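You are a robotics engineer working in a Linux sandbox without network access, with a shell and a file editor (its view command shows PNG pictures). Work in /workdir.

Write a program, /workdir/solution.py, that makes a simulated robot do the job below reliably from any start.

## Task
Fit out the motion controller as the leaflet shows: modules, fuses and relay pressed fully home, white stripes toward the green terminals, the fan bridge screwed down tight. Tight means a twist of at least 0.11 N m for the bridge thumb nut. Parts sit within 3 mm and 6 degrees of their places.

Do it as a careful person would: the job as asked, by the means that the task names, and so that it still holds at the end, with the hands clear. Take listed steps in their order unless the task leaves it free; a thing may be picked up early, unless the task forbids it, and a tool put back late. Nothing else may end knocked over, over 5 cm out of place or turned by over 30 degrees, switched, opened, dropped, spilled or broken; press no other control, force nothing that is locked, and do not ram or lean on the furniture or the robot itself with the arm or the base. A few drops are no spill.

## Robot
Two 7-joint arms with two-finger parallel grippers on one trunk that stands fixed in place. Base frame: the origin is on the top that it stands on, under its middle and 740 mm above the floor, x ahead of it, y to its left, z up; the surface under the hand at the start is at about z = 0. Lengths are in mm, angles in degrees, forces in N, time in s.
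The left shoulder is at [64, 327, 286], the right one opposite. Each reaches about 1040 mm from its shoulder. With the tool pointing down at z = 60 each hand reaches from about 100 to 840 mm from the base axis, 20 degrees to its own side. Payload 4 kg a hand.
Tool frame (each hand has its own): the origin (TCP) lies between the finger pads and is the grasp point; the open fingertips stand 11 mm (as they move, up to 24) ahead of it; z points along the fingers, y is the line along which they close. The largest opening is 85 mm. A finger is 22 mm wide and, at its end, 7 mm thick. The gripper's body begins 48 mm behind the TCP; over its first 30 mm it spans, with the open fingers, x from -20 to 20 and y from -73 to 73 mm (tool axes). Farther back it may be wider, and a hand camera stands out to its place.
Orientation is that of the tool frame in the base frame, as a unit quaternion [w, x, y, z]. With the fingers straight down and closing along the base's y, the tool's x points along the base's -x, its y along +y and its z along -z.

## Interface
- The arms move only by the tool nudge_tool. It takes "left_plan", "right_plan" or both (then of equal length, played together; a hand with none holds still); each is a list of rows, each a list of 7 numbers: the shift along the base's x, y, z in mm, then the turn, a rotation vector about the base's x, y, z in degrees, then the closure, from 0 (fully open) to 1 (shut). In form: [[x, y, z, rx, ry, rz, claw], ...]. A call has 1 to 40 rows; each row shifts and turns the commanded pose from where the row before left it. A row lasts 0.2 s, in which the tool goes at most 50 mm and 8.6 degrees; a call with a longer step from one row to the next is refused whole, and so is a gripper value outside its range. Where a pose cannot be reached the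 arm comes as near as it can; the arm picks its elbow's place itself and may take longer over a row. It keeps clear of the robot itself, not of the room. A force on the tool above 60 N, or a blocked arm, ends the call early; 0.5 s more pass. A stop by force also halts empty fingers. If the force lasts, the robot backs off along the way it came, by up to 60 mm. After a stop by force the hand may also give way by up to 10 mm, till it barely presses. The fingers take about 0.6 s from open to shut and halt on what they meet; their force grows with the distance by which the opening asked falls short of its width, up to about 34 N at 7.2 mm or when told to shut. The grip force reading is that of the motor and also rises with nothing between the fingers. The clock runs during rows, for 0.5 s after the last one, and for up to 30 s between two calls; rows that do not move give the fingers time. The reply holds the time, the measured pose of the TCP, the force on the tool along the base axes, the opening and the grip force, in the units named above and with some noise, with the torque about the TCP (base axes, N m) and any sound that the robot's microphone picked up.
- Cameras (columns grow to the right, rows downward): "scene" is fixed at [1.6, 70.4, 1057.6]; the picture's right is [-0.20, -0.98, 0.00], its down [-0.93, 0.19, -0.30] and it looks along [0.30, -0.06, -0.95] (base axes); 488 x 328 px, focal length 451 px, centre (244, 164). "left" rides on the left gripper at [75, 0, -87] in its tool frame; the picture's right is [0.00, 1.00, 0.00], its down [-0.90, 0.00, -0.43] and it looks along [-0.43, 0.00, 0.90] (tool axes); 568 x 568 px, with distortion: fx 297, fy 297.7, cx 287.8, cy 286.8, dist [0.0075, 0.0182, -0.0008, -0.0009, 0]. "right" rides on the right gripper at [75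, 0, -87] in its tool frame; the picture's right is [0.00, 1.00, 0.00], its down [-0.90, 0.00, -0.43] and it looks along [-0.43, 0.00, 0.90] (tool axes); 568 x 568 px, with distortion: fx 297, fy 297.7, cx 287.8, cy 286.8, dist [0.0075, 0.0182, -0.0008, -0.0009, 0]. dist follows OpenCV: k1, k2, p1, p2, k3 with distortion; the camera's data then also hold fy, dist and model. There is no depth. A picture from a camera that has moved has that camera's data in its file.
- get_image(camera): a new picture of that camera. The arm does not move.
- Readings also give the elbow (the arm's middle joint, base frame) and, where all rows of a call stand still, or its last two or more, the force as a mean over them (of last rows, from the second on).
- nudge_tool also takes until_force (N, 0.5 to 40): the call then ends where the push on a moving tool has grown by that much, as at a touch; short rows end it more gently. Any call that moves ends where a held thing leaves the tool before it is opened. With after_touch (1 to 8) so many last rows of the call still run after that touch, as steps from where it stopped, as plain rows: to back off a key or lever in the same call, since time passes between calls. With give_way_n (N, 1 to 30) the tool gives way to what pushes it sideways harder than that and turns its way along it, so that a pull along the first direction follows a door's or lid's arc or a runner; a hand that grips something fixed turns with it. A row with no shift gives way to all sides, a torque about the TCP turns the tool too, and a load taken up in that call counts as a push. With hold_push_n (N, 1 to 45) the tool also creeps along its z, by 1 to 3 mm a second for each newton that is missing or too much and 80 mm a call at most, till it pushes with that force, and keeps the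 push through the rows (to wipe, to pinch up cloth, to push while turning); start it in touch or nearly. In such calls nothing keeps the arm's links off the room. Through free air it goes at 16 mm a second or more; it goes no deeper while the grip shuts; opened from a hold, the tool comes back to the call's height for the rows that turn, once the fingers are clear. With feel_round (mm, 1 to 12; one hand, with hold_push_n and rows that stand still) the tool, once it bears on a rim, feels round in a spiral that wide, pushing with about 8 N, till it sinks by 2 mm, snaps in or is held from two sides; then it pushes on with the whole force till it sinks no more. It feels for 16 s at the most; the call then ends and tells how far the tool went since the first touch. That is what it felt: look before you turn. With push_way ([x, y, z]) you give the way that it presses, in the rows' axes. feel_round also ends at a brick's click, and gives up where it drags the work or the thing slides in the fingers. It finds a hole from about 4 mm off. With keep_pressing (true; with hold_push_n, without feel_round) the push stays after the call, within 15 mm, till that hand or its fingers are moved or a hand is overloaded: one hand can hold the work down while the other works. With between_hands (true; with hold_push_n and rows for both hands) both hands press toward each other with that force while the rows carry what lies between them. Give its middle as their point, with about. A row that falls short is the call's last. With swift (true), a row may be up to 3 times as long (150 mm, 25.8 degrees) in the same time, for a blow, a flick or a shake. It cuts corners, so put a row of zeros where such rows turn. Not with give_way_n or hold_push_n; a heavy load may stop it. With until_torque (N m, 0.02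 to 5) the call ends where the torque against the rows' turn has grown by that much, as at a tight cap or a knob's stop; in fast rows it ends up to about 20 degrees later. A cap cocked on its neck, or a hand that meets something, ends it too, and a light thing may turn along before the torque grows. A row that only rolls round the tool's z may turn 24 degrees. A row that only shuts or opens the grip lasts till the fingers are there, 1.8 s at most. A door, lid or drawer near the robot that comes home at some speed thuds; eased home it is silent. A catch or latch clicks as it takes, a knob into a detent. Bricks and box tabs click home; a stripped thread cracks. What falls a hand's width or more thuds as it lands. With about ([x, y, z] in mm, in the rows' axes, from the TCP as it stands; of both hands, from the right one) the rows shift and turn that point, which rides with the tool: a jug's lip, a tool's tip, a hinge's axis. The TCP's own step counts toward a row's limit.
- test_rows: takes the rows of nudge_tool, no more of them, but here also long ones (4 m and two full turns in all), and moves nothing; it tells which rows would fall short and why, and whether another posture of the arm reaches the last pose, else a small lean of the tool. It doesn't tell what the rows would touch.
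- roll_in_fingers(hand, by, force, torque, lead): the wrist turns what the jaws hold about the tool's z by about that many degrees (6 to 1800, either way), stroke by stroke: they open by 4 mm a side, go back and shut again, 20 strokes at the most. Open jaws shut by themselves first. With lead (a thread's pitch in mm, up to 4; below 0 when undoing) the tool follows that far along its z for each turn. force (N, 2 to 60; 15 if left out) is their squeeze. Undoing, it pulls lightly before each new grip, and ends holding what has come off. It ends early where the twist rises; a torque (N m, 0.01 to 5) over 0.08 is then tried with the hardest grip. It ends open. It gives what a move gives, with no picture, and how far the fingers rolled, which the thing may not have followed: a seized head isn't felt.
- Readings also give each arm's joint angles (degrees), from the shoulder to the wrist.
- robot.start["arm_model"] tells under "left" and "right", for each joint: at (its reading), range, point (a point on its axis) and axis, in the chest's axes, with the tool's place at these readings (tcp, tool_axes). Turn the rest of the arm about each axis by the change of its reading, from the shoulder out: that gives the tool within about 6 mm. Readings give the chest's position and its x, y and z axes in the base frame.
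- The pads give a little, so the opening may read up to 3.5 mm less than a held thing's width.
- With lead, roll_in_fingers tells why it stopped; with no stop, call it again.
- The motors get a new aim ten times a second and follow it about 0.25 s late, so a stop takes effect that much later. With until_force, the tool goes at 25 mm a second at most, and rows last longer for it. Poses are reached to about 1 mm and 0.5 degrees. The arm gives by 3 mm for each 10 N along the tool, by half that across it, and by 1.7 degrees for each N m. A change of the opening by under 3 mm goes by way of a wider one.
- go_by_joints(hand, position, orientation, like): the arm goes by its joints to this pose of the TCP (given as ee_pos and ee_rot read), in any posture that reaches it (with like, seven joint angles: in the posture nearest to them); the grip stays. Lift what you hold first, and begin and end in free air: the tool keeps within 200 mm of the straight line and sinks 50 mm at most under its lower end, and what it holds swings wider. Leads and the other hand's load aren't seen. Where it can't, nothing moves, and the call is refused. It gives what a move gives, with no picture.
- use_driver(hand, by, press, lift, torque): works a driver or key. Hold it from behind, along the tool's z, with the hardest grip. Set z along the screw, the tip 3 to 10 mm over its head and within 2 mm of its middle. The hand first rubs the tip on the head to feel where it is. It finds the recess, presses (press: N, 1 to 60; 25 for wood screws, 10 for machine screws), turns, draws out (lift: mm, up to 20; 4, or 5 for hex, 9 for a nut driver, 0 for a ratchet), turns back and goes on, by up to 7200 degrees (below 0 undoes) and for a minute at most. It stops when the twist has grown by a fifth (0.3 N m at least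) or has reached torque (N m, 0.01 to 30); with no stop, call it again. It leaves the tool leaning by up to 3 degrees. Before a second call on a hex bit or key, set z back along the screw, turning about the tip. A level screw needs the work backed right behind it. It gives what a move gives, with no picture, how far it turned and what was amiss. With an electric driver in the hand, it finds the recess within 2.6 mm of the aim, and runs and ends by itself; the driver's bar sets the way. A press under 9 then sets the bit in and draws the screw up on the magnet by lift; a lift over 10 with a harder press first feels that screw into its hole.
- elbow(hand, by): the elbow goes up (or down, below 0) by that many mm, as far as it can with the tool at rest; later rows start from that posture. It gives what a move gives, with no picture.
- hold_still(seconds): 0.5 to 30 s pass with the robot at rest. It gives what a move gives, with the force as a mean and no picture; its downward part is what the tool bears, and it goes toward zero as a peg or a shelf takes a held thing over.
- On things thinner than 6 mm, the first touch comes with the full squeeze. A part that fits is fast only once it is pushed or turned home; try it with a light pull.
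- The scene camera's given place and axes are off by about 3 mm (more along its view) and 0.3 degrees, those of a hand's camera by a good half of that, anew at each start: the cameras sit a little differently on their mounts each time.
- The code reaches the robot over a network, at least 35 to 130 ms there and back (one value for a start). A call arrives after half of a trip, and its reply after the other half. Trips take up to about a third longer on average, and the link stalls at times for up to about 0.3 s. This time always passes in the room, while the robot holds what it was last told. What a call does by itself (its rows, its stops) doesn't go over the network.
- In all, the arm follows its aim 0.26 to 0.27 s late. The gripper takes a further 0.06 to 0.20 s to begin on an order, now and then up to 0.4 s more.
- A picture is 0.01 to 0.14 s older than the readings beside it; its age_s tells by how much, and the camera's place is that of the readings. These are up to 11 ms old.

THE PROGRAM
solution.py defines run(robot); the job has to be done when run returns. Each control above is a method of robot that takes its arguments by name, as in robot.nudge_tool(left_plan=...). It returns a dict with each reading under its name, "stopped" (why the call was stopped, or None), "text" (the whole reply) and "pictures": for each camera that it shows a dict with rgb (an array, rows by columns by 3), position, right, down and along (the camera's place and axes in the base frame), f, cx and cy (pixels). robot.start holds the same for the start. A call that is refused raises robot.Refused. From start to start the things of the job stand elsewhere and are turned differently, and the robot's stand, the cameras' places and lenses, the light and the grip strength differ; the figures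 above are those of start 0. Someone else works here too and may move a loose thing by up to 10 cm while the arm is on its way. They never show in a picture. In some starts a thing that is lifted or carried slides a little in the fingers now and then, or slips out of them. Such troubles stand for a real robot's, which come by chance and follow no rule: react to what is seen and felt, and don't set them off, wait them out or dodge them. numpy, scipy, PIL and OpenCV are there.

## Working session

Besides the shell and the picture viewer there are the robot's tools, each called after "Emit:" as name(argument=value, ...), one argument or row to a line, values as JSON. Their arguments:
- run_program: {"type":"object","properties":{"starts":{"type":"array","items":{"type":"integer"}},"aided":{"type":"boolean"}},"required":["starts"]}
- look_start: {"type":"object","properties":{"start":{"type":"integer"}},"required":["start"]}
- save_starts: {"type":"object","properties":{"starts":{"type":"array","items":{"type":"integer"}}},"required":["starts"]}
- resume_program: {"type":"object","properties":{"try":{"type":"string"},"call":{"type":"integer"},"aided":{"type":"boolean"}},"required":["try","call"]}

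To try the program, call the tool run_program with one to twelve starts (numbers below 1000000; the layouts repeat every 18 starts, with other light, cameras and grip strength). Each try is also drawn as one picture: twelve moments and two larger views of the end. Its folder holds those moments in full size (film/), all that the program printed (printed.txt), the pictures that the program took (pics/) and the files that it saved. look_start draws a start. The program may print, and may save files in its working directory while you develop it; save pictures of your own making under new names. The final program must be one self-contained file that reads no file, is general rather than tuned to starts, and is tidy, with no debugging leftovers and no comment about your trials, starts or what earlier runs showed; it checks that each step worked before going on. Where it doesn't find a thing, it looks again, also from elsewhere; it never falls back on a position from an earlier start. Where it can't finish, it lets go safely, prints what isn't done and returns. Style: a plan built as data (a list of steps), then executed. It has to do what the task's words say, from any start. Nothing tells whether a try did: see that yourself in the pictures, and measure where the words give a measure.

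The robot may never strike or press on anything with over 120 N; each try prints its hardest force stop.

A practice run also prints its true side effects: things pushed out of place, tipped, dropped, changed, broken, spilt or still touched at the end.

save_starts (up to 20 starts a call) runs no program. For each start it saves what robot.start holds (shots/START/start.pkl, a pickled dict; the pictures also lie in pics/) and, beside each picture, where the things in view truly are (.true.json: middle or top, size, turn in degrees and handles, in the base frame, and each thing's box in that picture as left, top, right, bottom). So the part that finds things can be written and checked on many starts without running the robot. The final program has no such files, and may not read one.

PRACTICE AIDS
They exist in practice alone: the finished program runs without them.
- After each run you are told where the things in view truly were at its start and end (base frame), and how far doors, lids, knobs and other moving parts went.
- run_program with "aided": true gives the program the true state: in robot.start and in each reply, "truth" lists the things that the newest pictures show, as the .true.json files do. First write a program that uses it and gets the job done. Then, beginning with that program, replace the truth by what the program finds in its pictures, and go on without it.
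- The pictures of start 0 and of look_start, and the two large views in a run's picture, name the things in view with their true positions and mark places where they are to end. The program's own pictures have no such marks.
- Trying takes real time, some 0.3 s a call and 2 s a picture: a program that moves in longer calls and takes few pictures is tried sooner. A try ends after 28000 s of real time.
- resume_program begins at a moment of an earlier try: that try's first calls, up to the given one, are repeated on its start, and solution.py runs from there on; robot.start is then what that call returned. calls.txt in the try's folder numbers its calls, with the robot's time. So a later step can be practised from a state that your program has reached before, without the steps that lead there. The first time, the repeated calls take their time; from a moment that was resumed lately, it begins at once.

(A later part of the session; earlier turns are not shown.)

```bash
cd /workdir && ls -la solution.py lib.py && cmp solution.py lib.py && echo same && wc -l solution.py && python3 -m py_compile solution.py && echo compiles && grep -nE "open\(|truth|pickle|imwrite|\.save\(|np\.load|np\.save" solution.py | head; cat tmp/boards.py; ls
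```

```text
-rw-r--r-- 1 agent agent 119805 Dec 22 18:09 lib.py
-rw-r--r-- 1 agent agent 119805 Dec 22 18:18 solution.py
same
2363 solution.py
compiles
import sys, json, glob, os, cv2, numpy as np
sys.path.insert(0,'/workdir')
from lib import *
batch=sys.argv[1]; boards=eval(sys.argv[2]); back=eval(sys.argv[3]); z=float(sys.argv[4])
ims=[]
for n,(x,y,yaw) in boards.items():
    B=shift(x,y,0)@turn(Z,yaw)
    pics=sorted(glob.glob(f'runs/{batch}_start{n}/pics/*_[lr]*.png'),key=lambda p:int(os.path.basename(p).split('_')[0]))
    js=[json.load(open(p[:-4]+'.json')) for p in pics]
    eyes=[pose(j['position'],np.array([j['right'],j['down'],j['along']]).T) for j in js]
    tcps=np.array([carry(inv(B),(e@inv(MOUNT))[:3,3]) for e in eyes])
    if back:
        k=[i for i,t in enumerate(tcps) if np.hypot(t[0]-14,t[1]+32)<10 and 90<t[2]<130][-1]
        e=[i for i,t in enumerate(tcps) if i>k and np.hypot(t[0],t[1]-28)<10 and t[2]<115][0]
        cand=range(k,e)
    else: cand=range(len(pics)-1,len(pics))
    u,v=np.meshgrid(np.arange(-108,108,0.5),np.arange(72,-72,-0.5)); P=carry(B,np.dstack([u,v,u*0+z]))
    best=None
    for i in cand:
        cam=Camera(dict(js[i],rgb=np.zeros((568,568,3)))); tool=eyes[i]@inv(MOUNT)
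        vw=View(cam,None,tool).behind([(hand_shape(85),tool)]); s=vw.sees(P[::8,::8]).mean()-0.5*(tcps[i][2]<100 and abs(abs(tcps[i][0])-92)<4)
        if best is None or s>best[0]: best=(s,i,vw)
    px=best[2].project(P).astype(np.float32); im=cv2.remap(cv2.imread(pics[best[1]]),px[...,0],px[...,1],cv2.INTER_CUBIC)
    im=np.uint8(255*(im/255)**0.7); cv2.putText(im,str(n),(3,16),0,0.6,(0,255,255),2); ims.append(im)
while len(ims)%4: ims.append(ims[0]*0)
cv2.imwrite(sys.argv[5],np.vstack([np.hstack(ims[i:i+4]) for i in range(0,len(ims),4)]))
__pycache__
devlib.py
lib.py
pics
runs
shots
solution.py
src
start0
tmp
tools
```

```bash
cd /workdir && B="{180002:(338,-150,-90),360003:(350,-154,-93),540004:(337,-250,-90),720005:(287,-2,-90),900010:(338,-1,-90),18013:(338,68,-90),36006:(254,-137,-175),54008:(377,-147,92),72009:(367,-186,180),90012:(338,-101,-90),108014:(339,-150,-90),126016:(229,97,-149)}"; python3 tmp/boards.py 038 "$B" 1 26 tmp/m.png; python3 tmp/boards.py 038 "$B" 0 44 tmp/m2.png; ls -la tmp/m.png tmp/m2.png
```

```text
-rw-r--r-- 1 agent agent 2099032 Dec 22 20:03 tmp/m.png
-rw-r--r-- 1 agent agent 1928274 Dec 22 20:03 tmp/m2.png
```

View /workdir/tmp/m.png

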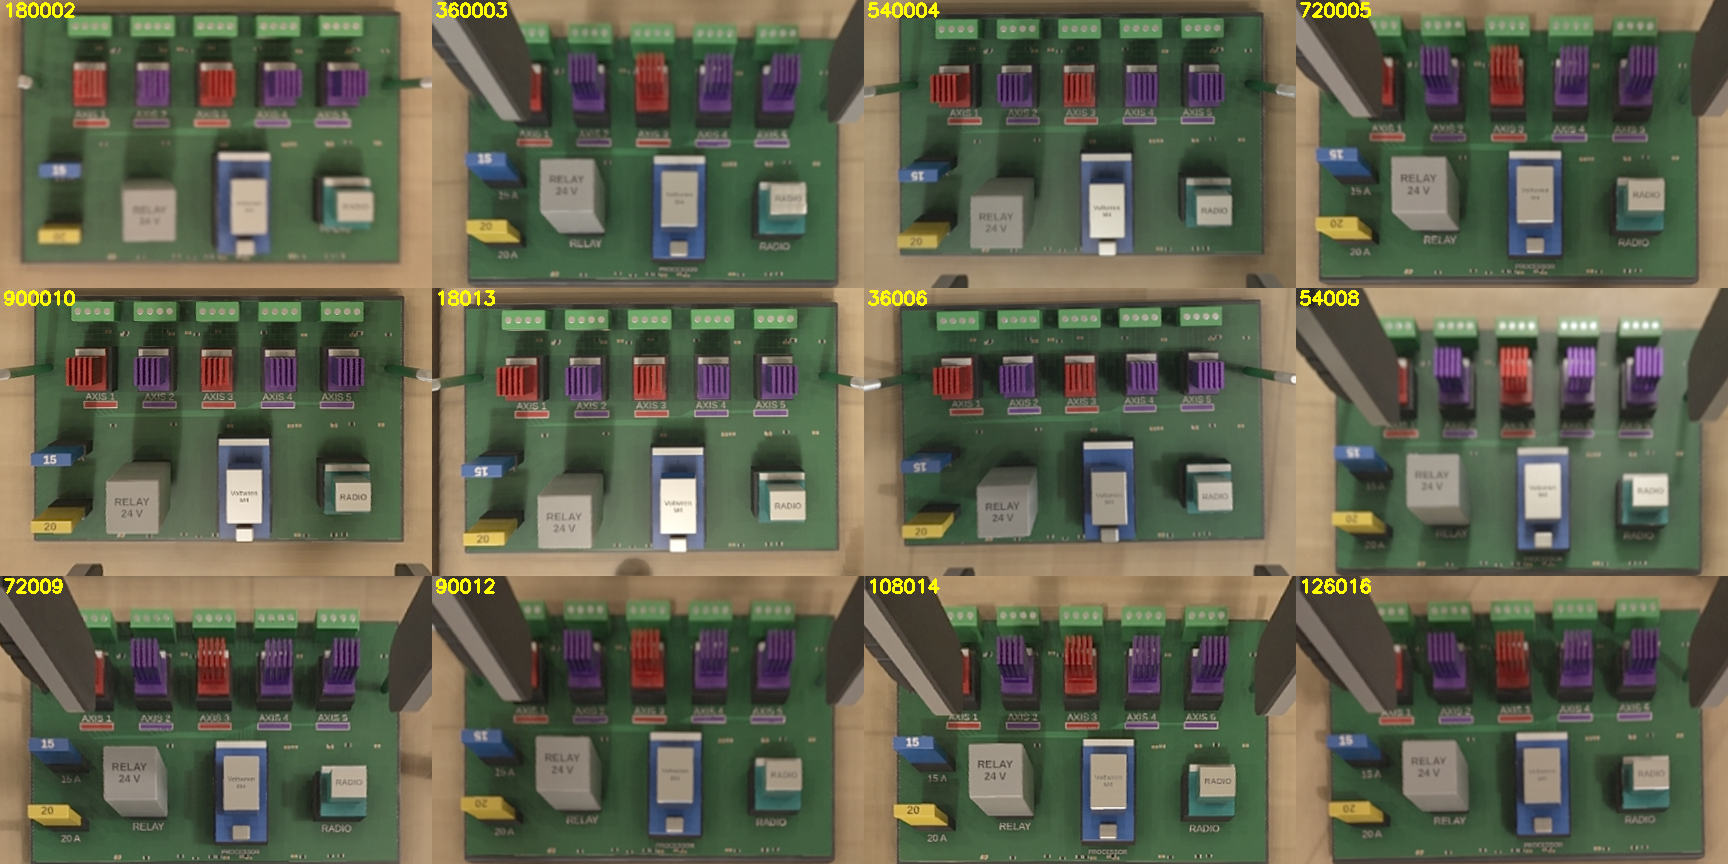

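View /workdir/tmp/m2.png

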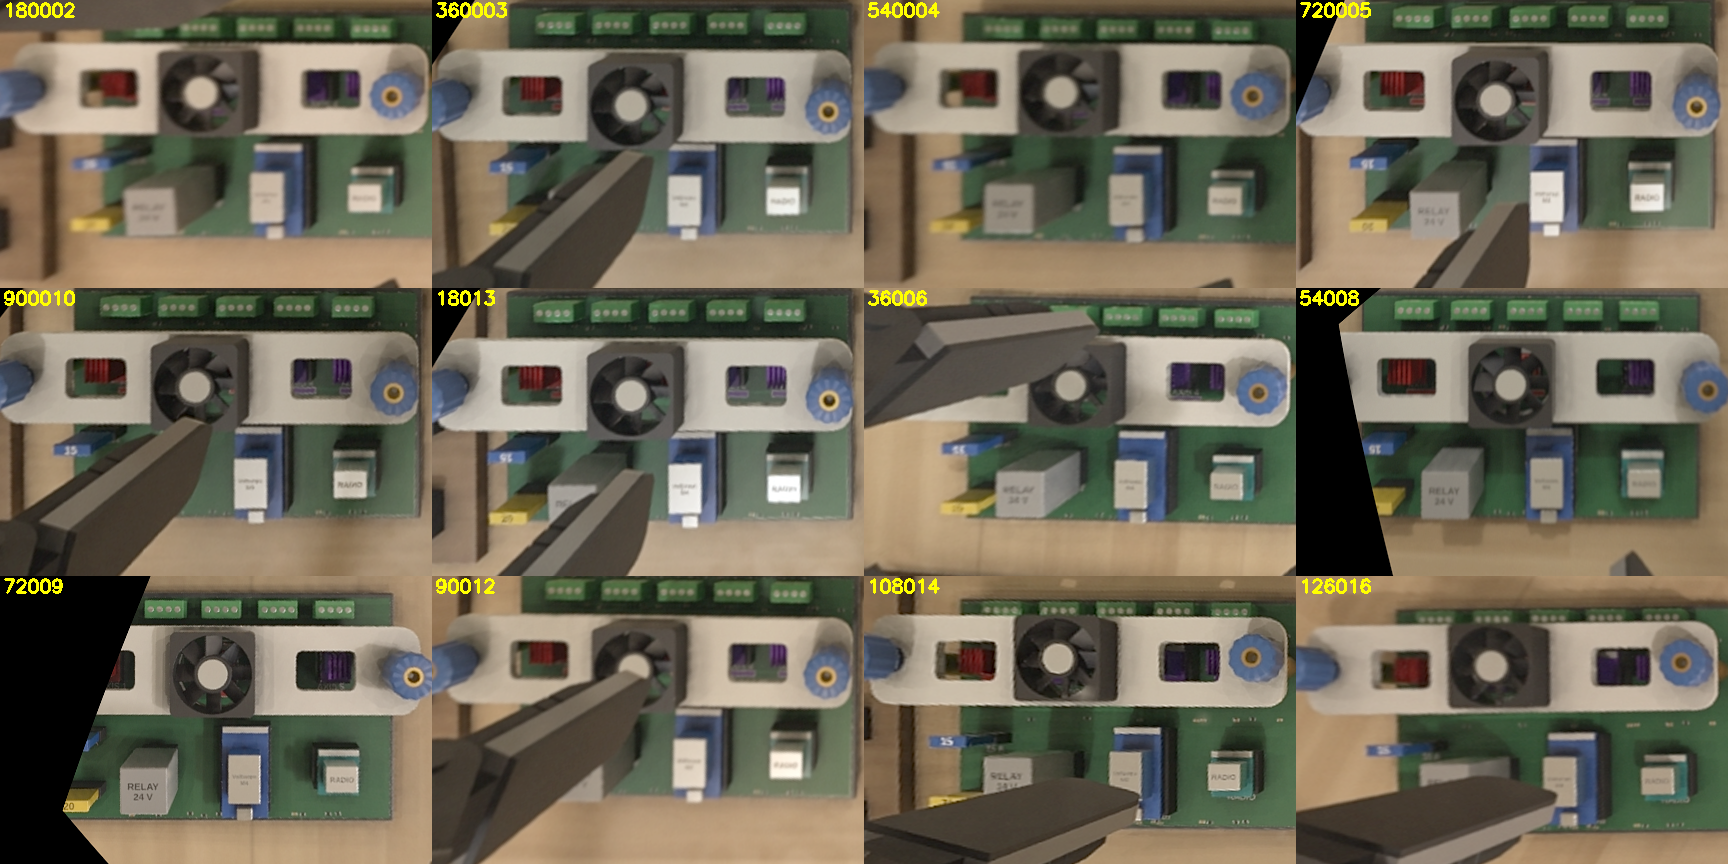

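```bash
cd /workdir && cat runs/038_start36006/printed.txt | tail -40; ls runs/038_start36006; tail -80 runs/038_start36006/calls.txt | cut -c1-260
```

```text
Fitted: red driver (axis 1 socket)
Fitted: purple driver (axis 2 socket)
Fitted: red driver (axis 3 socket)
Fitted: purple driver (axis 4 socket)
Fitted: purple driver (axis 5 socket)
Fitted: blue fuse (15 A socket)
yellow fuse (20 A socket): it is stuck in its holder, and the other hand can't get at the tray
Fitted: yellow fuse (20 A socket)
relay (relay socket): it slipped out of the fingers
Fitted: relay (relay socket)
Fitted: radio (radio socket)
Fitted: processor (processor socket)
spacer (first stud): it is not seen to be home
Fitted: spacer (first stud)
Fitted: spacer (second stud)
Fitted: fan bridge (both studs)
Fitted: thumb nut (first stud)
thumb nut (second stud): it is not seen to be home
thumb nut (second stud): it is stuck
thumb nut (second stud): it is stuck
thumb nut (second stud): it is stuck
Fitted: thumb nut (second stud)
The controller is fitted out.
calls.txt
film
film.png
pics
printed.txt
solution.py
926 1883.2 s go_by_joints
927 1883.2 s get_image
928 1883.4 s test_rows
929 1885.9 s nudge_tool
930 1886.7 s go_by_joints
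931 1886.8 s get_image
932 1886.9 s test_rows
933 1890.1 s nudge_tool
934 1890.9 s go_by_joints
935 1891.0 s get_image
936 1891.1 s test_rows
937 1893.7 s nudge_tool
938 1894.5 s go_by_joints
939 1894.5 s get_image
940 1894.7 s test_rows
941 1903.3 s nudge_tool
942 1904.7 s nudge_tool
943 1905.7 s go_by_joints
944 1905.8 s get_image
945 1926.6 s go_by_joints
946 1926.7 s get_image
947 1927.9 s nudge_tool
948 1937.2 s go_by_joints
949 1937.2 s get_image
950 1937.5 s test_rows
951 1941.3 s nudge_tool
952 1942.1 s go_by_joints
953 1942.1 s get_image
954 1942.5 s test_rows
955 1950.4 s nudge_tool
956 1951.3 s go_by_joints
957 1951.5 s get_image
958 1951.8 s test_rows
959 1958.2 s nudge_tool
960 1959.1 s go_by_joints
961 1959.4 s test_rows
962 1967.6 s nudge_tool
963 1968.4 s go_by_joints
964 1968.4 s get_image
965 1968.7 s test_rows
966 1972.3 s nudge_tool
967 1973.1 s go_by_joints
968 1973.1 s get_image
969 1973.4 s test_rows
970 1976.8 s nudge_tool
971 1977.7 s go_by_joints
972 1977.7 s get_image
973 1978.0 s test_rows
974 1985.4 s nudge_tool
975 1986.3 s go_by_joints
976 1986.3 s get_image
977 1991.4 s test_rows
978 1993.5 s nudge_tool
979 1994.4 s go_by_joints
980 1994.5 s get_image
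981 1994.7 s test_rows
982 1999.7 s nudge_tool
983 2000.5 s go_by_joints
984 2000.6 s get_image
985 2000.9 s test_rows
986 2004.4 s nudge_tool
987 2005.3 s go_by_joints
988 2005.3 s get_image
989 2007.3 s test_rows
990 2012.7 s nudge_tool
991 2013.5 s go_by_joints
992 2013.6 s get_image
993 2015.0 s nudge_tool
994 2016.2 s nudge_tool
995 2018.8 s nudge_tool
996 2020.0 s nudge_tool
997 2021.0 s nudge_tool
998 2031.6 s roll_in_fingers
999 2033.0 s nudge_tool
1000 2034.7 s nudge_tool
1001 2035.9 s nudge_tool
1002 2036.0 s get_image
1003 2037.5 s test_rows
1004 2043.9 s nudge_tool
1005 2044.8 s go_by_joints
```

```bash
cd /workdir && grep -n "roll_in_fingers" runs/038_start36006/calls.txt; ls src; wc -l src/*; grep -n "not seen to be home\|it is stuck" src/*.py; cat src/k_*.py
```

```text
743:743 1297.8 s roll_in_fingers
744:744 1368.6 s roll_in_fingers
745:745 1429.2 s roll_in_fingers
817:817 1610.1 s roll_in_fingers
818:818 1680.8 s roll_in_fingers
819:819 1719.7 s roll_in_fingers
998:998 2031.6 s roll_in_fingers
a_geometry.py
b_arms.py
c_shapes.py
d_vision.py
e_finding.py
f_world.py
g_routes.py
h_hands.py
i_looking.py
j_handling.py
k_plan.py
   114 src/a_geometry.py
   188 src/b_arms.py
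   258 src/c_shapes.py
   262 src/d_vision.py
   377 src/e_finding.py
   154 src/f_world.py
   231 src/g_routes.py
   203 src/h_hands.py
   159 src/i_looking.py
   319 src/j_handling.py
    98 src/k_plan.py
  2363 total
src/j_handling.py:143:            raise Stuck("it is stuck in its holder, and the other hand can't get at the tray")
src/j_handling.py:173:        raise Stuck("it is stuck")
src/j_handling.py:245:            raise Failed("it is not seen to be home")


# ---------------------------------------------------------------- the plan

THREAD_PITCH, THREAD_LENGTH, NUT_TORQUE = 0.8, 4.7, 0.16
ROUNDS = 18


@dataclass(frozen=True)
class Step:
    """A part and its place: x and y on the board, and the heights of its foot where it enters and where it is home."""

    part: str
    place: str
    at: tuple
    entry: float
    seat: float
    means: Callable

    def __str__(self):
        return f"{self.part} ({self.place})"

    def seat_on(self, board):
        return board.pose @ shift(*self.at, self.seat)

    def offset(self, board, T):
        """How far a pose is beside the seat, above it, and turned from it."""
        kind = KINDS[self.part]
        local = inv(self.seat_on(board)) @ kind.plain(T)
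        turned = turns_between(kind, local[None, :3, :3], np.eye(3)[None]).item()
        return np.linalg.norm(local[:2, 3]), local[2, 3], turned

    def entered(self, board, T):
        return bool(np.all(np.less(self.offset(board, T), (3, self.entry - self.seat - 1.5, 10))))

    def home(self, board, T):
        return bool(np.all(np.less(np.abs(self.offset(board, T)), (2, 1.6, 5))))


def make_plan(driver_colours):
    """The leaflet's steps. Bars on the board tell which colour of driver goes where."""
    plugs = [(f"{colour} driver", f"axis {k + 1}") for k, colour in enumerate(driver_colours)]
    plugs += [("blue fuse", "15 A"), ("yellow fuse", "20 A")]
    plugs += [("relay", "relay"), ("radio", "radio"), ("processor", "processor")]
    studs = (("first stud", (-STUD_X, STUD_Y)), ("second stud", (STUD_X, STUD_Y)))
    return [
        *[Step(part, f"{socket} socket", SOCKETS[socket][0], SOCKET_TOP, 14.0, press) for part, socket in plugs],
        *[Step("spacer", stud, at, STUD_TOP, BOARD_TOP, slide) for stud, at in studs],
        Step("fan bridge", "both studs", (0, STUD_Y), STUD_TOP, 41.6, slide),
        *[Step("thumb nut", stud, at, STUD_TOP, 45.6, screw) for stud, at in studs],
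    ]


def parts_for(driver_colours):
    return [step.part for step in make_plan(driver_colours)]


def execute(fitter, step):
    """Goes at a step till it is done; where something is lost, or mishaps pile up, the table is looked over anew."""
    mishaps, lost = 0, False
    for _ in range(ROUNDS):
        try:
            if lost:
                lost = False
                fitter.survey(parts_for)
            if fitter.advance(step):
                return True
        except Failed as trouble:
            print(f"{step}: {trouble}")
            mishaps += 1
            lost = isinstance(trouble, Lost) or mishaps % 4 == 0
    return False


def first_survey(fitter):
    for _ in range(3):
        try:
            fitter.survey(parts_for)
            return True
        except Failed as trouble:
            print(f"Survey: {trouble}")
    return False


def run(robot):
    fitter = Fitter(robot)
    if first_survey(fitter):
        left = plan = make_plan(fitter.driver_colours)
        for _ in range(3 * len(plan)):
            if not (left and execute(fitter, left[0])):
                break
            print(f"Fitted: {left[0]}")
            left = fitter.left_of(plan)
        print("Not done: " + ", ".join(map(str, left)) if left else "The controller is fitted out.")
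    else:
        print("Not done: nothing is fitted, as the controller was not found.")
    for hand in fitter.hands:
        fitter.park(hand)
```

View /workdir/runs/038_start36006/film.png

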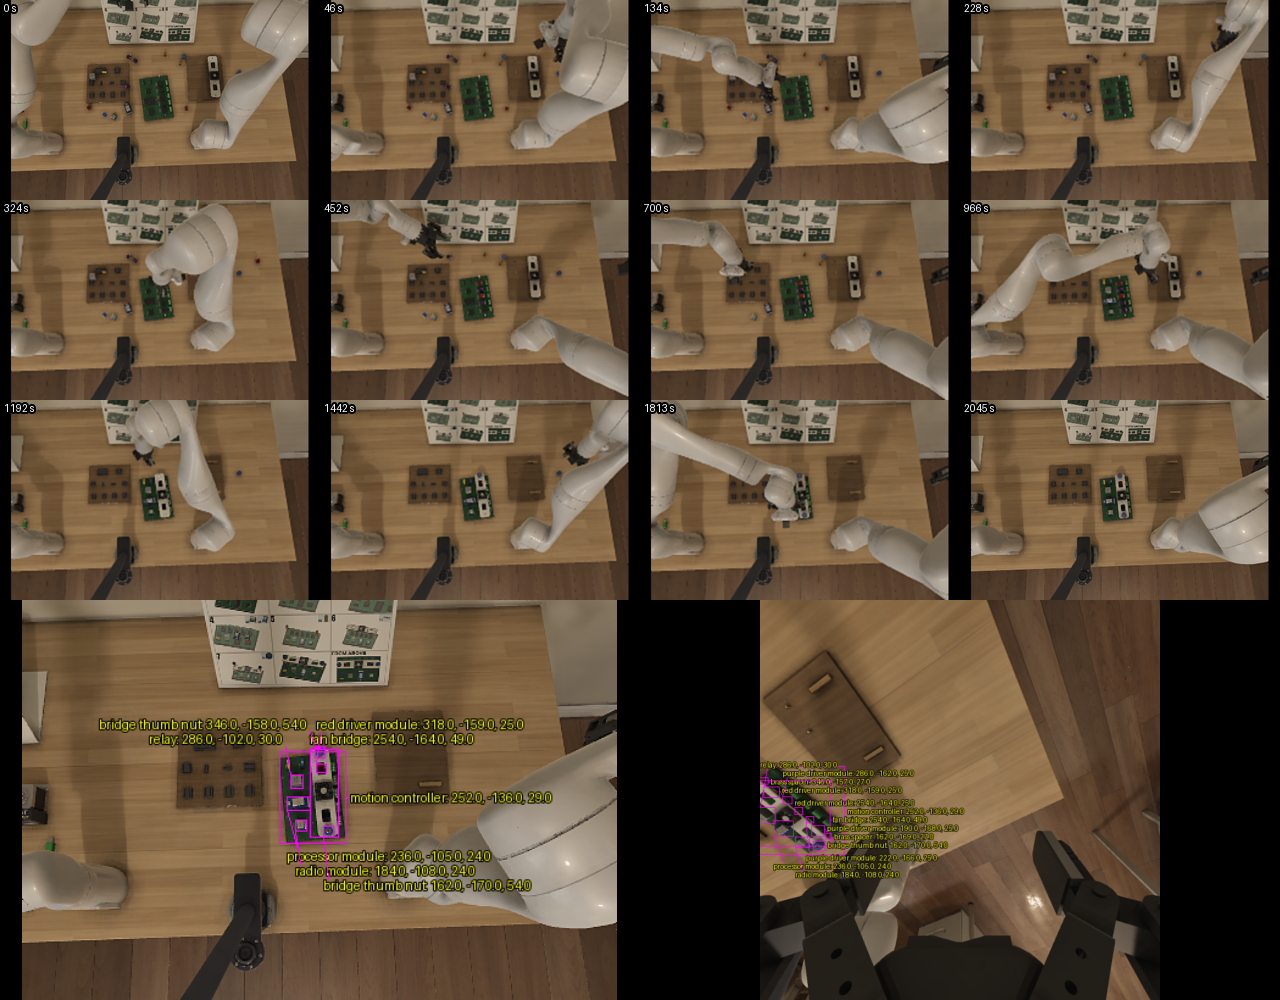

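```bash
cd /workdir && cat src/j_handling.py
```

```text
# ---------------------------------------------------------------- handling parts

HEAVIEST = 1.0  # more than any part weighs
SLANTS = ((30, 90), (30, 270), (30, 180), (40, 180), (42, 0), (53, 0))  # lean and roll of a hand that keeps a tray down


@dataclass
class Hold:
    """A part in a hand."""

    thing: Thing
    leg: Leg
    inside: np.ndarray  # the part's pose in the tool frame

    @property
    def hand(self):
        return self.leg.hand

    @property
    def pose(self):
        return self.hand.tool @ self.inside

    @property
    def firm(self):
        return self.hand.claw == 1 and self.leg.widths[0] < self.hand.width < self.leg.widths[1]

    def tool_for(self, T):
        return T @ inv(self.inside)

    def above(self, T):
        return self.pose[2, 3] - T[2, 3]

    def lower(self, T, touch):
        """Goes straight down till the part touches, at the latest somewhat under the height of T."""
        self.hand.move(shift(z=-self.above(T) - 0.45 * touch) @ self.hand.aim, step=3, touch=touch)


def press(hold, seat):
    """Presses a module, relay or fuse into its socket. One that is in it already may have snapped before."""
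    hand, fresh = hold.hand, hold.above(seat) > 2
    hand.sounds.discard("snap")
    hold.lower(seat, 12)
    if "snap" not in hand.sounds and hold.above(seat) > 3:
        hand.push_down(18, feel_round=3)
    if hold.above(seat) < 4:
        hand.push_down(14, rows=4)
    if "snap" not in hand.sounds and hold.above(seat) < 4:
        hand.push_down(28)
    if "snap" not in hand.sounds and (fresh or hold.above(seat) > 1):
        raise Failed("it did not snap into its socket")


def slide(hold, seat, short=0):
    """Slides a part down its studs to so far short of its seat, feeling round on their tips and their shoulders."""
    for _ in range(6):
        hold.lower(seat, 4)
        if hold.above(seat) < short + 1.3:
            return
        force, feel = (9, 3) if hold.pose[2, 3] > STUD_SHOULDER + 2 else (6, 1)
        hold.hand.push_down(force, feel_round=feel)
    raise Failed("it did not slide down")


def screw(hold, seat):
    """Puts a thumb nut on its thread and turns it tight. A twist that comes early counts only from a new grip."""
    to_go = 360 * THREAD_LENGTH / THREAD_PITCH if hold.above(seat) > THREAD_LENGTH + 4 else 0
    slide(hold, seat, THREAD_LENGTH + 1)
    for _ in range(4):
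        rolled, tight = hold.hand.roll(1300, THREAD_PITCH, NUT_TORQUE)
        to_go -= rolled
        if tight and to_go > 0:
            raise Failed("the twist rose before the end of the thread")
        if tight:
            return
    raise Failed("it did not get tight")


class Fitter(Scout):
    """Picks parts up, turns them over where need be, and brings them home."""

    def pick(self, thing, leg):
        """Shuts a hand on a part, after a last look."""
        hand, tool = leg.hand, leg.start @ leg.grasp
        self.go(hand, leg.courses)
        start = self.seen_at(hand.look(), thing, leg.start, (0.5, 0.5, 0.001, 0.001, 0.001, 1.5))
        if start is None or np.any(np.greater(gap(start, leg.start), (2.5, 8))):
            raise Failed("it is not where it was")
        tool = start @ leg.grasp
        hand.grip(leg.opening)
        hand.move(raised(tool, 35))
        try:
            hand.move(tool, step=4, touch=4)
            if gap(hand.tool, tool)[0] > (2 if hand.stopped else 4):
                raise Failed("the fingers met something" if hand.stopped else "the arm fell short of it")
            hand.grip(0)
            hold = Hold(thing, replace(leg, start=start), inv(hand.tool) @ start)
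            hold.inside = shift(y=-(hold.inside @ leg.grasp)[1, 3]) @ hold.inside
            if not hold.firm:
                raise Failed(f"the fingers shut to {hand.width:.0f} mm, which doesn't fit the part")
        except Failed:
            self.withdraw(leg)
            raise
        return hold

    def withdraw(self, leg):
        leg.hand.grip(leg.opening)
        leg.hand.move(raised(leg.hand.aim, RETREAT), step=15)

    def ways_onto(self, tray, hold, room):
        """The (cost, poses) by which the free hand's shut fingers come down aslant to keep a tray from lifting."""
        def leverage(spot):
            to_edges = [np.r_[high[:2] - place[:2], high[:2] + place[:2]]
                        for place in carry(inv(tray.pose), [hold.pose[:3, 3], spot])]
            return np.max(to_edges[0] / to_edges[1])

        high, ticks, courses = tray.kind.shape.high, range(-60, 61, 10), []
        spots = sorted(carry(tray.pose, [(x, y, 0) for x in ticks for y in ticks]), key=leverage)[:130]
        ground, things = self.world.ground().grown(2), Room(self.world.relief())
        points = np.vstack([BODY_POINTS, finger_points(0)])
        holder = KDTree(carry(hold.hand.tool, np.vstack([BODY_POINTS, finger_points(round(hold.hand.width))])))
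        for yaw, (lean, roll) in itertools.product(range(-10, 191, 20), SLANTS):
            slant = turn(Z, -hold.hand.side * yaw) @ turn(Y, lean) @ DOWN @ turn(Z, roll) @ shift(z=-tip_reach(0))
            for spot in spots:
                over = shift(*spot + (2 - ground.clearance(spot + carry(slant, finger_points(0)))) * Z) @ slant
                clear = over @ shift(z=-160)
                fits = things.cost(over, 0) < 12 and room.headroom(clear) > 20
                if fits and np.isinf(holder.query(carry(over, points), distance_upper_bound=14)[0]).all():
                    courses.append((60 * leverage(spot), [clear, over]))
                    break
        return courses

    def unplug(self, hold, tray):
        """Eases a part out of its holder while the other hand keeps the tray down."""
        hand, helper, relief = hold.hand, self.other(hold.hand), self.world.relief()
        for shape, T in hand.shapes():
            relief.add(shape, T)
        room = Room(relief)
        courses = [(cost, course) for cost, course in self.ways_onto(tray, hold, room)
                   if np.isfinite(helper.strain(course))]
        if not courses:
            raise Stuck("it is stuck in its holder, and the other hand can't get at the tray")
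        try:
            clear, over = helper.travel(courses, room)
            try:
                helper.grip(0)
                helper.move(over, shift(z=-12) @ over, step=5, touch=4)
                helper.push_down(40, rows=10, keep_pressing=True)
                for _ in range(4):
                    hand.move(raised(hand.aim, 7), step=0.2, touch=20)
                    if not HEAVIEST < hand.weigh() < 25:
                        break
                hand.sounds.discard("pop")
            finally:
                helper.move(over, clear, step=15)
                helper.grip(FULL_OPENING)
        finally:
            self.park(helper, room)

    def take_up(self, hold):
        """Gets the part a little way off the table, or out of its holder on a tray."""
        hand, start = hold.hand, hold.hand.aim
        hold.thing.driven = False
        trays = [thing for thing in self.world.things[1:] if thing.kind.flat and thing.bears(hold.thing)]
        for tray in (*trays, None):
            hand.move(raised(hand.aim, 10), step=5, touch=5)
            if not hand.stopped and hand.weigh() < HEAVIEST:
                return
            hand.move(start, step=3)
            if tray:
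                self.unplug(hold, tray)
        raise Stuck("it is stuck")

    def bring(self, hold, T, height):
        """Lifts the part and takes it to that height over a pose."""
        hand, tool = hold.hand, hold.tool_for(T)
        self.take_up(hold)
        hand.move(raised(hand.aim, LIFT - 10), step=15)
        shape = hold.thing.kind.shape
        load = carry(hold.inside, box_points(shape.low, shape.high, 10))
        hand.travel([(0, [raised(tool, max(height, LIFT)), tool])], Room(self.world.relief(hold.thing)), load)
        if not hold.firm:
            raise Failed("it slipped out of the fingers")
        if height < LIFT:
            hand.move(raised(tool, height), step=5, touch=5)
        if hand.stopped and gap(hand.tool, tool)[0] > 7:
            raise Failed("something is in the way")

    def look_in_hand(self, hold):
        """Corrects the part's pose in the hand, freely if it is seen to have slid. Returns the view."""
        hand, shape = hold.hand, hold.thing.kind.shape
        view, spreads = hand.look(), ((0.4, 0.3, 0.3, 0.4, 0.6, 0.6), (0.4, 0.3, 4, 0.6, 1.5, 0.8))
        poses = [refine([view], [shape], hold.pose, spread, hand.tool, strict=True) for spread in spreads]
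        hold.inside = inv(hand.tool) @ poses[np.argmin(mismatches([view], shape, poses) + (0, 0.12))]
        return view.behind([(shape, hold.pose)])

    def put_down(self, hold, T):
        self.bring(hold, T, 8)
        hold.hand.move(raised(hold.tool_for(T), -3), step=3, touch=2.5)

    def line_up(self, hold, step):
        """Takes the part to just over its socket or studs. Returns its seat."""
        board, hand, height = self.world.board, hold.hand, step.entry - step.seat
        local = inv(board.pose) @ hold.leg.target
        self.bring(hold, hold.leg.target, height + 12)
        self.follow_board(self.look_in_hand(hold))
        tool = hold.tool_for(board.pose @ local)
        if np.any(np.greater(gap(tool, board.pose @ local @ hold.leg.grasp), (6, 14))):
            raise Failed("it has slid too far in the fingers")
        hand.move(shift(z=height + 4) @ tool)
        return board.pose @ local

    def carry_out(self, thing, leg, step):
        """One leg of the part's route. After a mishap the part goes back where it lay, unless it is in its place."""
        hold = self.pick(thing, leg)
        try:
            if leg.last:
                step.means(hold, leg.target if step.entered(self.world.board, thing.pose) else self.line_up(hold, step))
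                thing.driven = True
            else:
                self.put_down(hold, leg.target)
                thing.mishaps, thing.fetched = 0, not leg.routed
        except Failed as trouble:
            if isinstance(trouble, Stuck):
                thing.foiled = leg.hand
            elif hold.firm and not step.entered(self.world.board, hold.pose):
                with contextlib.suppress(Failed):
                    self.put_down(hold, hold.leg.start)
            raise
        finally:
            thing.pose = hold.pose
            if not step.entered(self.world.board, hold.pose):
                thing.pose = thing.kind.settled(hold.pose, float(self.world.ground().under(thing.centre)))
            self.withdraw(leg)

    def check(self, hand, thing, step):
        """Looks whether the part that the hand has just left is home."""
        hand.grip(FULL_OPENING)
        view, board = hand.look(), self.world.board
        self.follow_board(view.behind([(thing.kind.shape, thing.pose)]))
        seat = min(thing.kind.twins(step.seat_on(board)), key=lambda T: gap(T, thing.pose)[1])
        T = self.seen_at(view, thing, seat, (0.15, 0.15, 3, 1, 1, 1))
        if T is None or not step.home(board, T):
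            raise Failed("it is not seen to be home")
        thing.pose, thing.fitted = seat, True

    def left_of(self, plan):
        """The steps that aren't done. A pop tells that something has left its socket; then all are pressed anew."""
        plugs = [step.part for step in plan if step.means is press]
        for hand in (hand for hand in self.hands if "pop" in hand.sounds):
            hand.sounds.discard("pop")
            for thing in (thing for thing in self.world.things if thing.kind.name in plugs):
                thing.driven = thing.fitted = False
        fitted = [thing for thing in self.world.things if thing.fitted]
        return [step for step in plan
                if not any(t.kind.name == step.part and step.home(self.world.board, t.pose) for t in fitted)]

    def choose(self, step):
        """The part for a step: one that is in its place already, else the one that promises least trouble."""
        board = self.world.board
        things = [thing for thing in self.world.loose if thing.kind.name == step.part]
        if not things:
            raise Lost("it is not to be seen")
        seat = step.seat_on(board)[:3, 3]
        return min(things, key=lambda thing: np.linalg.norm(thing.centre - seat) + 60 * thing.mishaps
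                   + 2 * angle(thing.kind.plain(thing.pose)[:3, 2], Z) - 1000 * step.entered(board, thing.pose))

    def leg_for(self, thing, step):
        """How the part is to go on, if at all. One that lies aslant is rather put down first."""
        board, kind = self.world.board, thing.kind
        tilts = np.array([angle(T[:3, 2], Z) for T in (np.eye(4), *kind.rests)]) - angle(thing.pose[:3, 2], Z)
        if step.entered(board, thing.pose):
            stops = (0,)
        elif thing.mishaps % 6 >= 4:
            stops = ()
        else:
            stops = (0, 1, 2) if np.abs(tilts).min() < 4 or kind.shape.radius > 50 else (1, 0, 2)
        return Router(self.world, self.hands, thing, step.seat_on(board)).first_leg(stops)

    def next_leg(self, thing, step):
        """The part to move next, and how: the one for the step, or else one that hinders a hand at it or its seat."""
        world, seat = self.world, step.seat_on(self.world.board)
        leg, by_seat = self.leg_for(thing, step), world.near(seat[:3, 3], 75, thing)
        if by_seat and not (leg and leg.routed):
            for other in by_seat:
                self.inspect(other)
            leg = self.leg_for(thing, step)
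        if leg and (leg.routed or not thing.fetched):
            return thing, leg
        for other in by_seat if leg else world.beside(thing):
            aside = Router(world, self.hands, other, seat).first_leg(())
            if aside:
                return other, aside
        if leg:
            return thing, leg
        thing.mishaps += 1
        raise Failed("no hand can get hold of it where it lies")

    def advance(self, step):
        """Takes a part one leg further. Tells whether the step is done."""
        thing, board = self.choose(step), self.world.board
        self.inspect(thing)
        if thing.driven and step.home(board, thing.pose):
            thing.pose, thing.fitted = step.seat_on(board), True
            return True
        thing, leg = self.next_leg(thing, step)
        futile = thing.fetched and not leg.routed
        try:
            self.carry_out(thing, leg, step)
        except Failed:
            thing.mishaps += 1
            thing.misses += [(leg.hand, T @ leg.grasp) for T in (leg.start, leg.target)]
            raise
        if futile:
            raise Failed("no way to its place was found from where it lay")
        if leg.last:
            self.check(leg.hand, thing, step)
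        return leg.last
```

```bash
cd /workdir && cat src/i_looking.py; cat src/f_world.py
```

```text
# ---------------------------------------------------------------- getting about and looking

# x, y and yaw of the left hand; mirrored for the right one.
LOOKOUTS = ((380, 430, 70), (380, 230, 70), (360, 0, 70), (300, -100, -10), (290, 120, -30), (330, 420, -70))
BOARD_SIGHTS = ((80, 25), (170, -10), (-90, 5), (0, -15))  # yaw and lean of the tool
CLOSE_SIGHTS = np.array([(25, 70, 70), (25, -70, 70), (-45, 0, 65), (-75, 0, 85)])  # the part, in the tool frame


class Scout:
    """The two hands, of which one works while the other is parked, and what they have seen."""

    def __init__(self, robot):
        self.hands, self.world = [Hand(robot, name) for name in HANDS], World()
        self.surveys, self.driver_colours = 0, None

    def other(self, hand):
        return self.hands[hand is self.hands[0]]

    def park(self, hand, room=None):
        if not hand.parked:
            with contextlib.suppress(Failed):
                hand.travel(upright_at(hand.park), room or Room(self.world.relief()))
                hand.parked = True

    def go(self, hand, courses):
        """Parks the other hand, opens this one and takes it to the start of the best of the (cost, poses)."""
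        self.park(self.other(hand))
        if hand.claw:
            hand.grip(FULL_OPENING)
        return hand.travel(courses, Room(self.world.relief()))

    def look_from(self, hand, choices):
        """A view for each list of (cost, poses) that the hand can get to."""
        views = []
        for courses in choices:
            with contextlib.suppress(Failed):
                self.go(hand, courses)
                views.append(hand.look())
        return views

    def overview(self, hand):
        """Views of the hand's side of the table, each time from somewhat different places."""
        choices = []
        for lookout in LOOKOUTS:
            x, y, yaw = lookout + RANDOM.uniform(-30, 30, 3) * (self.surveys > 0)
            over = shift(x, hand.side * y, 240) @ turn(Z, hand.side * yaw)
            choices.append([(abs(more), [over @ turn(Z, more) @ DOWN]) for more in (0, 25, -25)])
        views = self.look_from(hand, choices)
        if views and not self.surveys:
            hand.camera.balance([view.rgb for view in views])
        return views

    def board_views(self, hand):
        middle = shift(*self.world.board.pose[:2, 3], 20)
        room, choices = Room(self.world.relief()), []
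        for yaw, lean in BOARD_SIGHTS:
            courses = []
            for more, other in itertools.product(range(-60, 61, 20), (lean, 0, -lean)):
                T = middle @ turn(Z, hand.side * yaw + more) @ turn(Y, other) @ DOWN @ shift(-35, 0, -105)
                lack = max(25 - room.headroom(T), 0)
                courses.append((abs(more) + 3 * abs(other - lean) + lack, [shift(z=lack) @ T]))
            choices.append(courses)
        return [view.behind(self.world.on_board()) for view in self.look_from(hand, choices)]

    def survey(self, parts):
        """Looks the table over with both hands, and finds the board, the trays and the parts that aren't fitted."""
        views = [view for hand in self.hands for view in self.overview(hand)]
        self.surveys += 1
        old, world = self.world, World(Table(views), self.world.sought_in_vain)
        world.take_in(views, ["controller"])
        if world.board is None:
            raise Failed("the controller is not to be seen")
        for thing in old.things:
            if old.board.bears(thing):
                world.add(replace(thing, pose=world.board.pose @ inv(old.board.pose) @ thing.pose))
        for name in ("module tray", "fan bridge", "fan tray"):
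            world.take_in(views, [name])
        self.world = world
        near = [view for hand in self.hands[::-1] for view in self.board_views(hand)]
        if self.driver_colours is None:
            world.move_board(calibrate(near, MARKS, world.board.pose))
            judge_blur(near, TERMINALS[::2], world.board.pose)
            self.driver_colours = [bar_colour(near, bar, world.board.pose) for bar in COLOUR_BARS]
        else:
            world.move_board(refine(near, MARKS, world.board.pose, FLAT, softens=(3, 2, 2, 1.2, 0.6, 0.6)))
        world.take_in(views + near, parts(self.driver_colours))
        world.recall(old)
        for thing in world.things[1:]:
            if thing.kind.shape.radius > 50 and not thing.fitted:
                world.relocate(views, thing)

    def viewpoints(self, hand, thing, distance):
        """The (cost, tool pose) from which a hand can look at a part; after a mishap, chance has a say in the costs."""
        room, points = Room(self.world.relief()), []
        for sight, lean, yaw in itertools.product(CLOSE_SIGHTS * distance, (0, 20, -20), range(0, 360, 30)):
            T = shift(*thing.centre) @ turn(Z, yaw) @ turn(Y, lean) @ DOWN @ shift(*-sight)
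            lack = max(22 - room.headroom(T), 0)
            cost = abs(lean) + 0.7 * lack + 0.3 * sight[2] + RANDOM.uniform(0, 20) * bool(thing.mishaps)
            if lack < 200:
                points.append((cost + hand.strain([shift(z=lack) @ T]), shift(z=lack) @ T))
        return sorted(points, key=lambda point: point[0])

    def views_of(self, thing, distance):
        """Views from three sides of where a part should be, by the hand that gets there more easily."""
        points, views = {hand: self.viewpoints(hand, thing, distance) for hand in self.hands}, []
        hand = min(self.hands, key=lambda hand:
                   np.mean([min(cost, 200) for cost, _ in points[hand][:12]] or 200) + 12 * hand.parked)

        def sameness(T):
            line = (T @ MOUNT)[:3, 3] - thing.centre
            return sum(3 * max(42 - angle(line, view.eye[:3, 3] - thing.centre), 0) for view in views)

        for _ in range(3):
            courses = [(cost + sameness(T), [T]) for cost, T in points[hand]]
            self.go(hand, sorted(courses, key=lambda course: course[0])[:16])
            views.append(hand.look())
        return views

    def inspect(self, thing):
        """Finds the exact pose of a part, and of those beside it. If it isn't there, it looks round from higher up."""
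        world, close, place = self.world, 1.8 if thing.kind.shape.radius > 50 else 1, thing.centre
        for _ in range(3):
            views = self.views_of(thing, close)
            if world.relocate(views, thing):
                for other in world.beside(thing):
                    world.relocate(views, other)
                return
            thing.mishaps += 1
            views += self.views_of(thing, 2.3)
            nearby = find(views, [thing.kind], world.shapes(thing), world.chance)
            if not nearby:
                break
            thing.pose = nearby[0].pose
        world.things.remove(thing)
        world.sought_in_vain.append((thing.kind, place))
        raise Lost("it is not where it was")

    def seen_at(self, view, thing, T, spread):
        """The pose of a part that should be at T, or None if the view doesn't show it there."""
        kind, view = thing.kind, view.behind(self.world.blockers(thing))
        T = refine([view], [kind.shape], T, spread, softens=(2, 1.2, 1.2, 0.6, 0.6))
        evidences = evidence_round([view], kind, carry(T, kind.shape.centre), self.world.shapes(thing))
        return T if evidences and present(evidences, kind, T) else None

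    def follow_board(self, view):
        """Keeps up with small shifts of the board."""
        views, T, fits = [view.behind(self.world.on_board())], self.world.board.pose, []
        for doubt, softens in [(0.7, (2, 1.2))] + [(3, (5, 4, 4, 3, 3, 2, 2))] * 3:
            T = refine(views, MARKS, T, np.multiply(doubt, (1, 1, 0.001, 0.001, 0.001, 0.55)),
                       softens=(*softens, 1.2, 0.6, 0.6))
            fits.append((agreement(views, MARKS, T), T))
            if fits[-1][0] > 0.8:
                break
        agreed, T = max(fits, key=lambda fit: fit[0])
        if agreed < 0.52:
            raise Lost("the board is not where it was")
        self.world.move_board(T)


# ---------------------------------------------------------------- what stands where

WALL_X = 680
ROBOT_BODY = Shape(block("black", 110, 90, 0, 1100, (5, 0)), block("black", 130, 660, 0, 420, (-80, 0)),
                   *[disc("black", 130, 0, 420, (60, y)) for y in (-330, 330)])


@dataclass(eq=False)
class Thing:
    kind: Kind
    pose: np.ndarray
    driven: bool = False  # felt or heard to go home
    fitted: bool = False  # seen to be home as well
    fetched: bool = False  # last put down only to get it into the open
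    mishaps: int = 0  # since it was last put down as planned
    foiled: "Hand" = None  # the one that last failed to pull it loose
    misses: list = field(default_factory=list)  # (hand, tool pose) at the ends of legs that came to nothing

    @property
    def centre(self):
        return carry(self.pose, self.kind.shape.centre)

    def bears(self, part):
        return not part.kind.flat and np.all(np.abs(carry(inv(self.pose), part.centre)[:2]) < self.kind.shape.high[:2])


class World:
    """The things that have been found, and the table under them."""

    def __init__(self, table=None, sought_in_vain=()):
        self.things, self.table = [], table
        self.sought_in_vain = list(sought_in_vain)  # (kind, place)

    @property
    def board(self):
        return self.things[0] if self.things else None

    @property
    def loose(self):
        return [thing for thing in self.things if not thing.kind.flat and not thing.fitted]

    def shapes(self, but=None):
        return [(thing.kind.shape, thing.pose) for thing in self.things if thing is not but]

    def blockers(self, but):
        """What may stand between a camera and that thing."""
        parts = [thing for thing in self.things if not (thing is but or thing.kind.flat)]
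        return [(part.kind.shape, part.pose) for part in parts] + [(STUDS, self.board.pose)]

    def near(self, place, reach, but):
        """The small loose parts round a place, the nearest first."""
        ways = {thing: np.linalg.norm(thing.centre - place) for thing in self.loose if thing.kind.shape.radius < 50}
        return [thing for thing in sorted(ways, key=ways.get) if thing is not but and ways[thing] < reach]

    def beside(self, thing):
        return self.near(thing.centre, 55, thing)

    def take_in(self, views, names):
        """Adds those of the named things that the views show and that aren't known yet."""
        known = [thing.kind.name for thing in self.things]
        wanted = [KINDS[name] for name in dict.fromkeys(names) for _ in range(names.count(name) - known.count(name))]
        for match in find(views, wanted, self.shapes(), self.chance) if wanted else []:
            thing = Thing(match.kind, match.pose)
            if thing.kind.shape.radius > 50:
                self.relocate(views, thing)
            self.add(thing)

    def add(self, thing):
        self.things.append(thing)
        self.table.explain(thing.kind.shape, thing.pose)

    def relocate(self, views, thing):
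        """Corrects a thing's pose; tells whether the views show it."""
        if thing.kind.flat:
            T = locate_flat(views, thing.kind, thing.pose, [(part.kind.shape, part.pose) for part in self.loose])
        else:
            views = [view.behind(self.blockers(thing)) for view in views]
            floor = self.ground(BOARD_TOP + 1).grown(-2)
            T = locate(views, thing.kind, thing.pose, self.shapes(thing), self.ground(), floor)
        if T is not None:
            thing.pose = T
            self.table.explain(thing.kind.shape, T)
        return T is not None

    def recall(self, old):
        """Takes over what an earlier survey's world knew of the mishaps with parts that still lie where they did."""
        for thing, before in itertools.product(self.loose, old.loose):
            if thing.kind is before.kind and np.linalg.norm(thing.centre - before.centre) < 15:
                thing.fetched, thing.foiled = before.fetched, before.foiled
                thing.mishaps, thing.misses = before.mishaps, before.misses

    def on_board(self):
        return [(STUDS, self.board.pose)] + [(thing.kind.shape, thing.pose) for thing in self.things if thing.fitted]

    def move_board(self, T):
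        change = T @ inv(self.board.pose)
        for thing in self.things:
            thing.pose = change @ thing.pose if thing.fitted else thing.pose
        self.board.pose = T

    def chance(self, kind):
        """How likely each place on the table is to hold a thing of that kind."""
        if self.board is None:
            return self.table.top * (GRID[..., 0] < 500)
        robot, bulky = Relief(), self.table.bulky
        robot.add(ROBOT_BODY, np.eye(4))
        chance = np.clip((750 - np.linalg.norm(GRID - self.board.centre, axis=2)) / 300, 0.05, 1)
        chance[robot.under(GRID) > 0] = 0
        for place in (place for other, place in self.sought_in_vain if other is kind):
            chance[np.linalg.norm((GRID - place)[..., :2], axis=2) < 30] *= 0.7
        if self.furnished:
            chance[morph(bulky, cv2.MORPH_DILATE, 24)] *= 0.5
        return chance * self.table.top * np.where(bulky, 0 if self.furnished else 0.25, 1)

    @property
    def furnished(self):
        return sum(thing.kind.flat for thing in self.things) == 3

    def ground(self, below=np.inf):
        """What parts may lie on, as far as it ends below that height."""
        relief = Relief()
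        for thing in self.things:
            if thing.kind.flat or (thing.fitted and np.isinf(below)):
                relief.add(thing.kind.shape, thing.pose, below)
        return relief

    def relief(self, but=None):
        relief = Relief()
        if self.table:
            step = int(GRID_STEP)
            heights = self.table.heights().repeat(step, 0).repeat(step, 1)
            row, col = (GRID[0, 0, :2] - Relief.CORNER).astype(int) - 1
            relief.heights[row:row + heights.shape[0], col:col + heights.shape[1]] = heights
        relief.heights[WALL_X - Relief.CORNER[0]:] = 2000
        for shape, T in [(ROBOT_BODY, np.eye(4))] + self.shapes(but) + (self.on_board() if self.board else []):
            relief.add(shape, T)
        return relief

    def free_spots(self, thing, count=6):
        """Bare places with room round them where the thing may be put down, the handiest first."""
        bare = self.table.top & ~morph(self.table.covered, cv2.MORPH_OPEN, 12)
        bare &= self.relief(thing).grown(2).under(GRID) == 0
        room = cv2.distanceTransform(np.pad(bare, 1).astype(np.uint8), cv2.DIST_L2, 5)[1:-1, 1:-1] * GRID_STEP
        way = np.linalg.norm(GRID - thing.centre, axis=2) + np.linalg.norm(GRID - self.board.centre, axis=2)
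        awkward = np.interp(GRID[..., 0], (100, 240, 280, 420, 700), (250, 10, 0, 0, 70))
        worth = np.minimum(room, 100) - 0.06 * way - awkward
        worth[room < thing.kind.shape.radius + 16] = -np.inf
        spots = []
        while len(spots) < count and np.isfinite(worth.max()):
            spots.append(GRID[np.unravel_index(worth.argmax(), worth.shape)])
            worth[np.linalg.norm(GRID - spots[-1], axis=2) < 70] = -np.inf
        return spots
```

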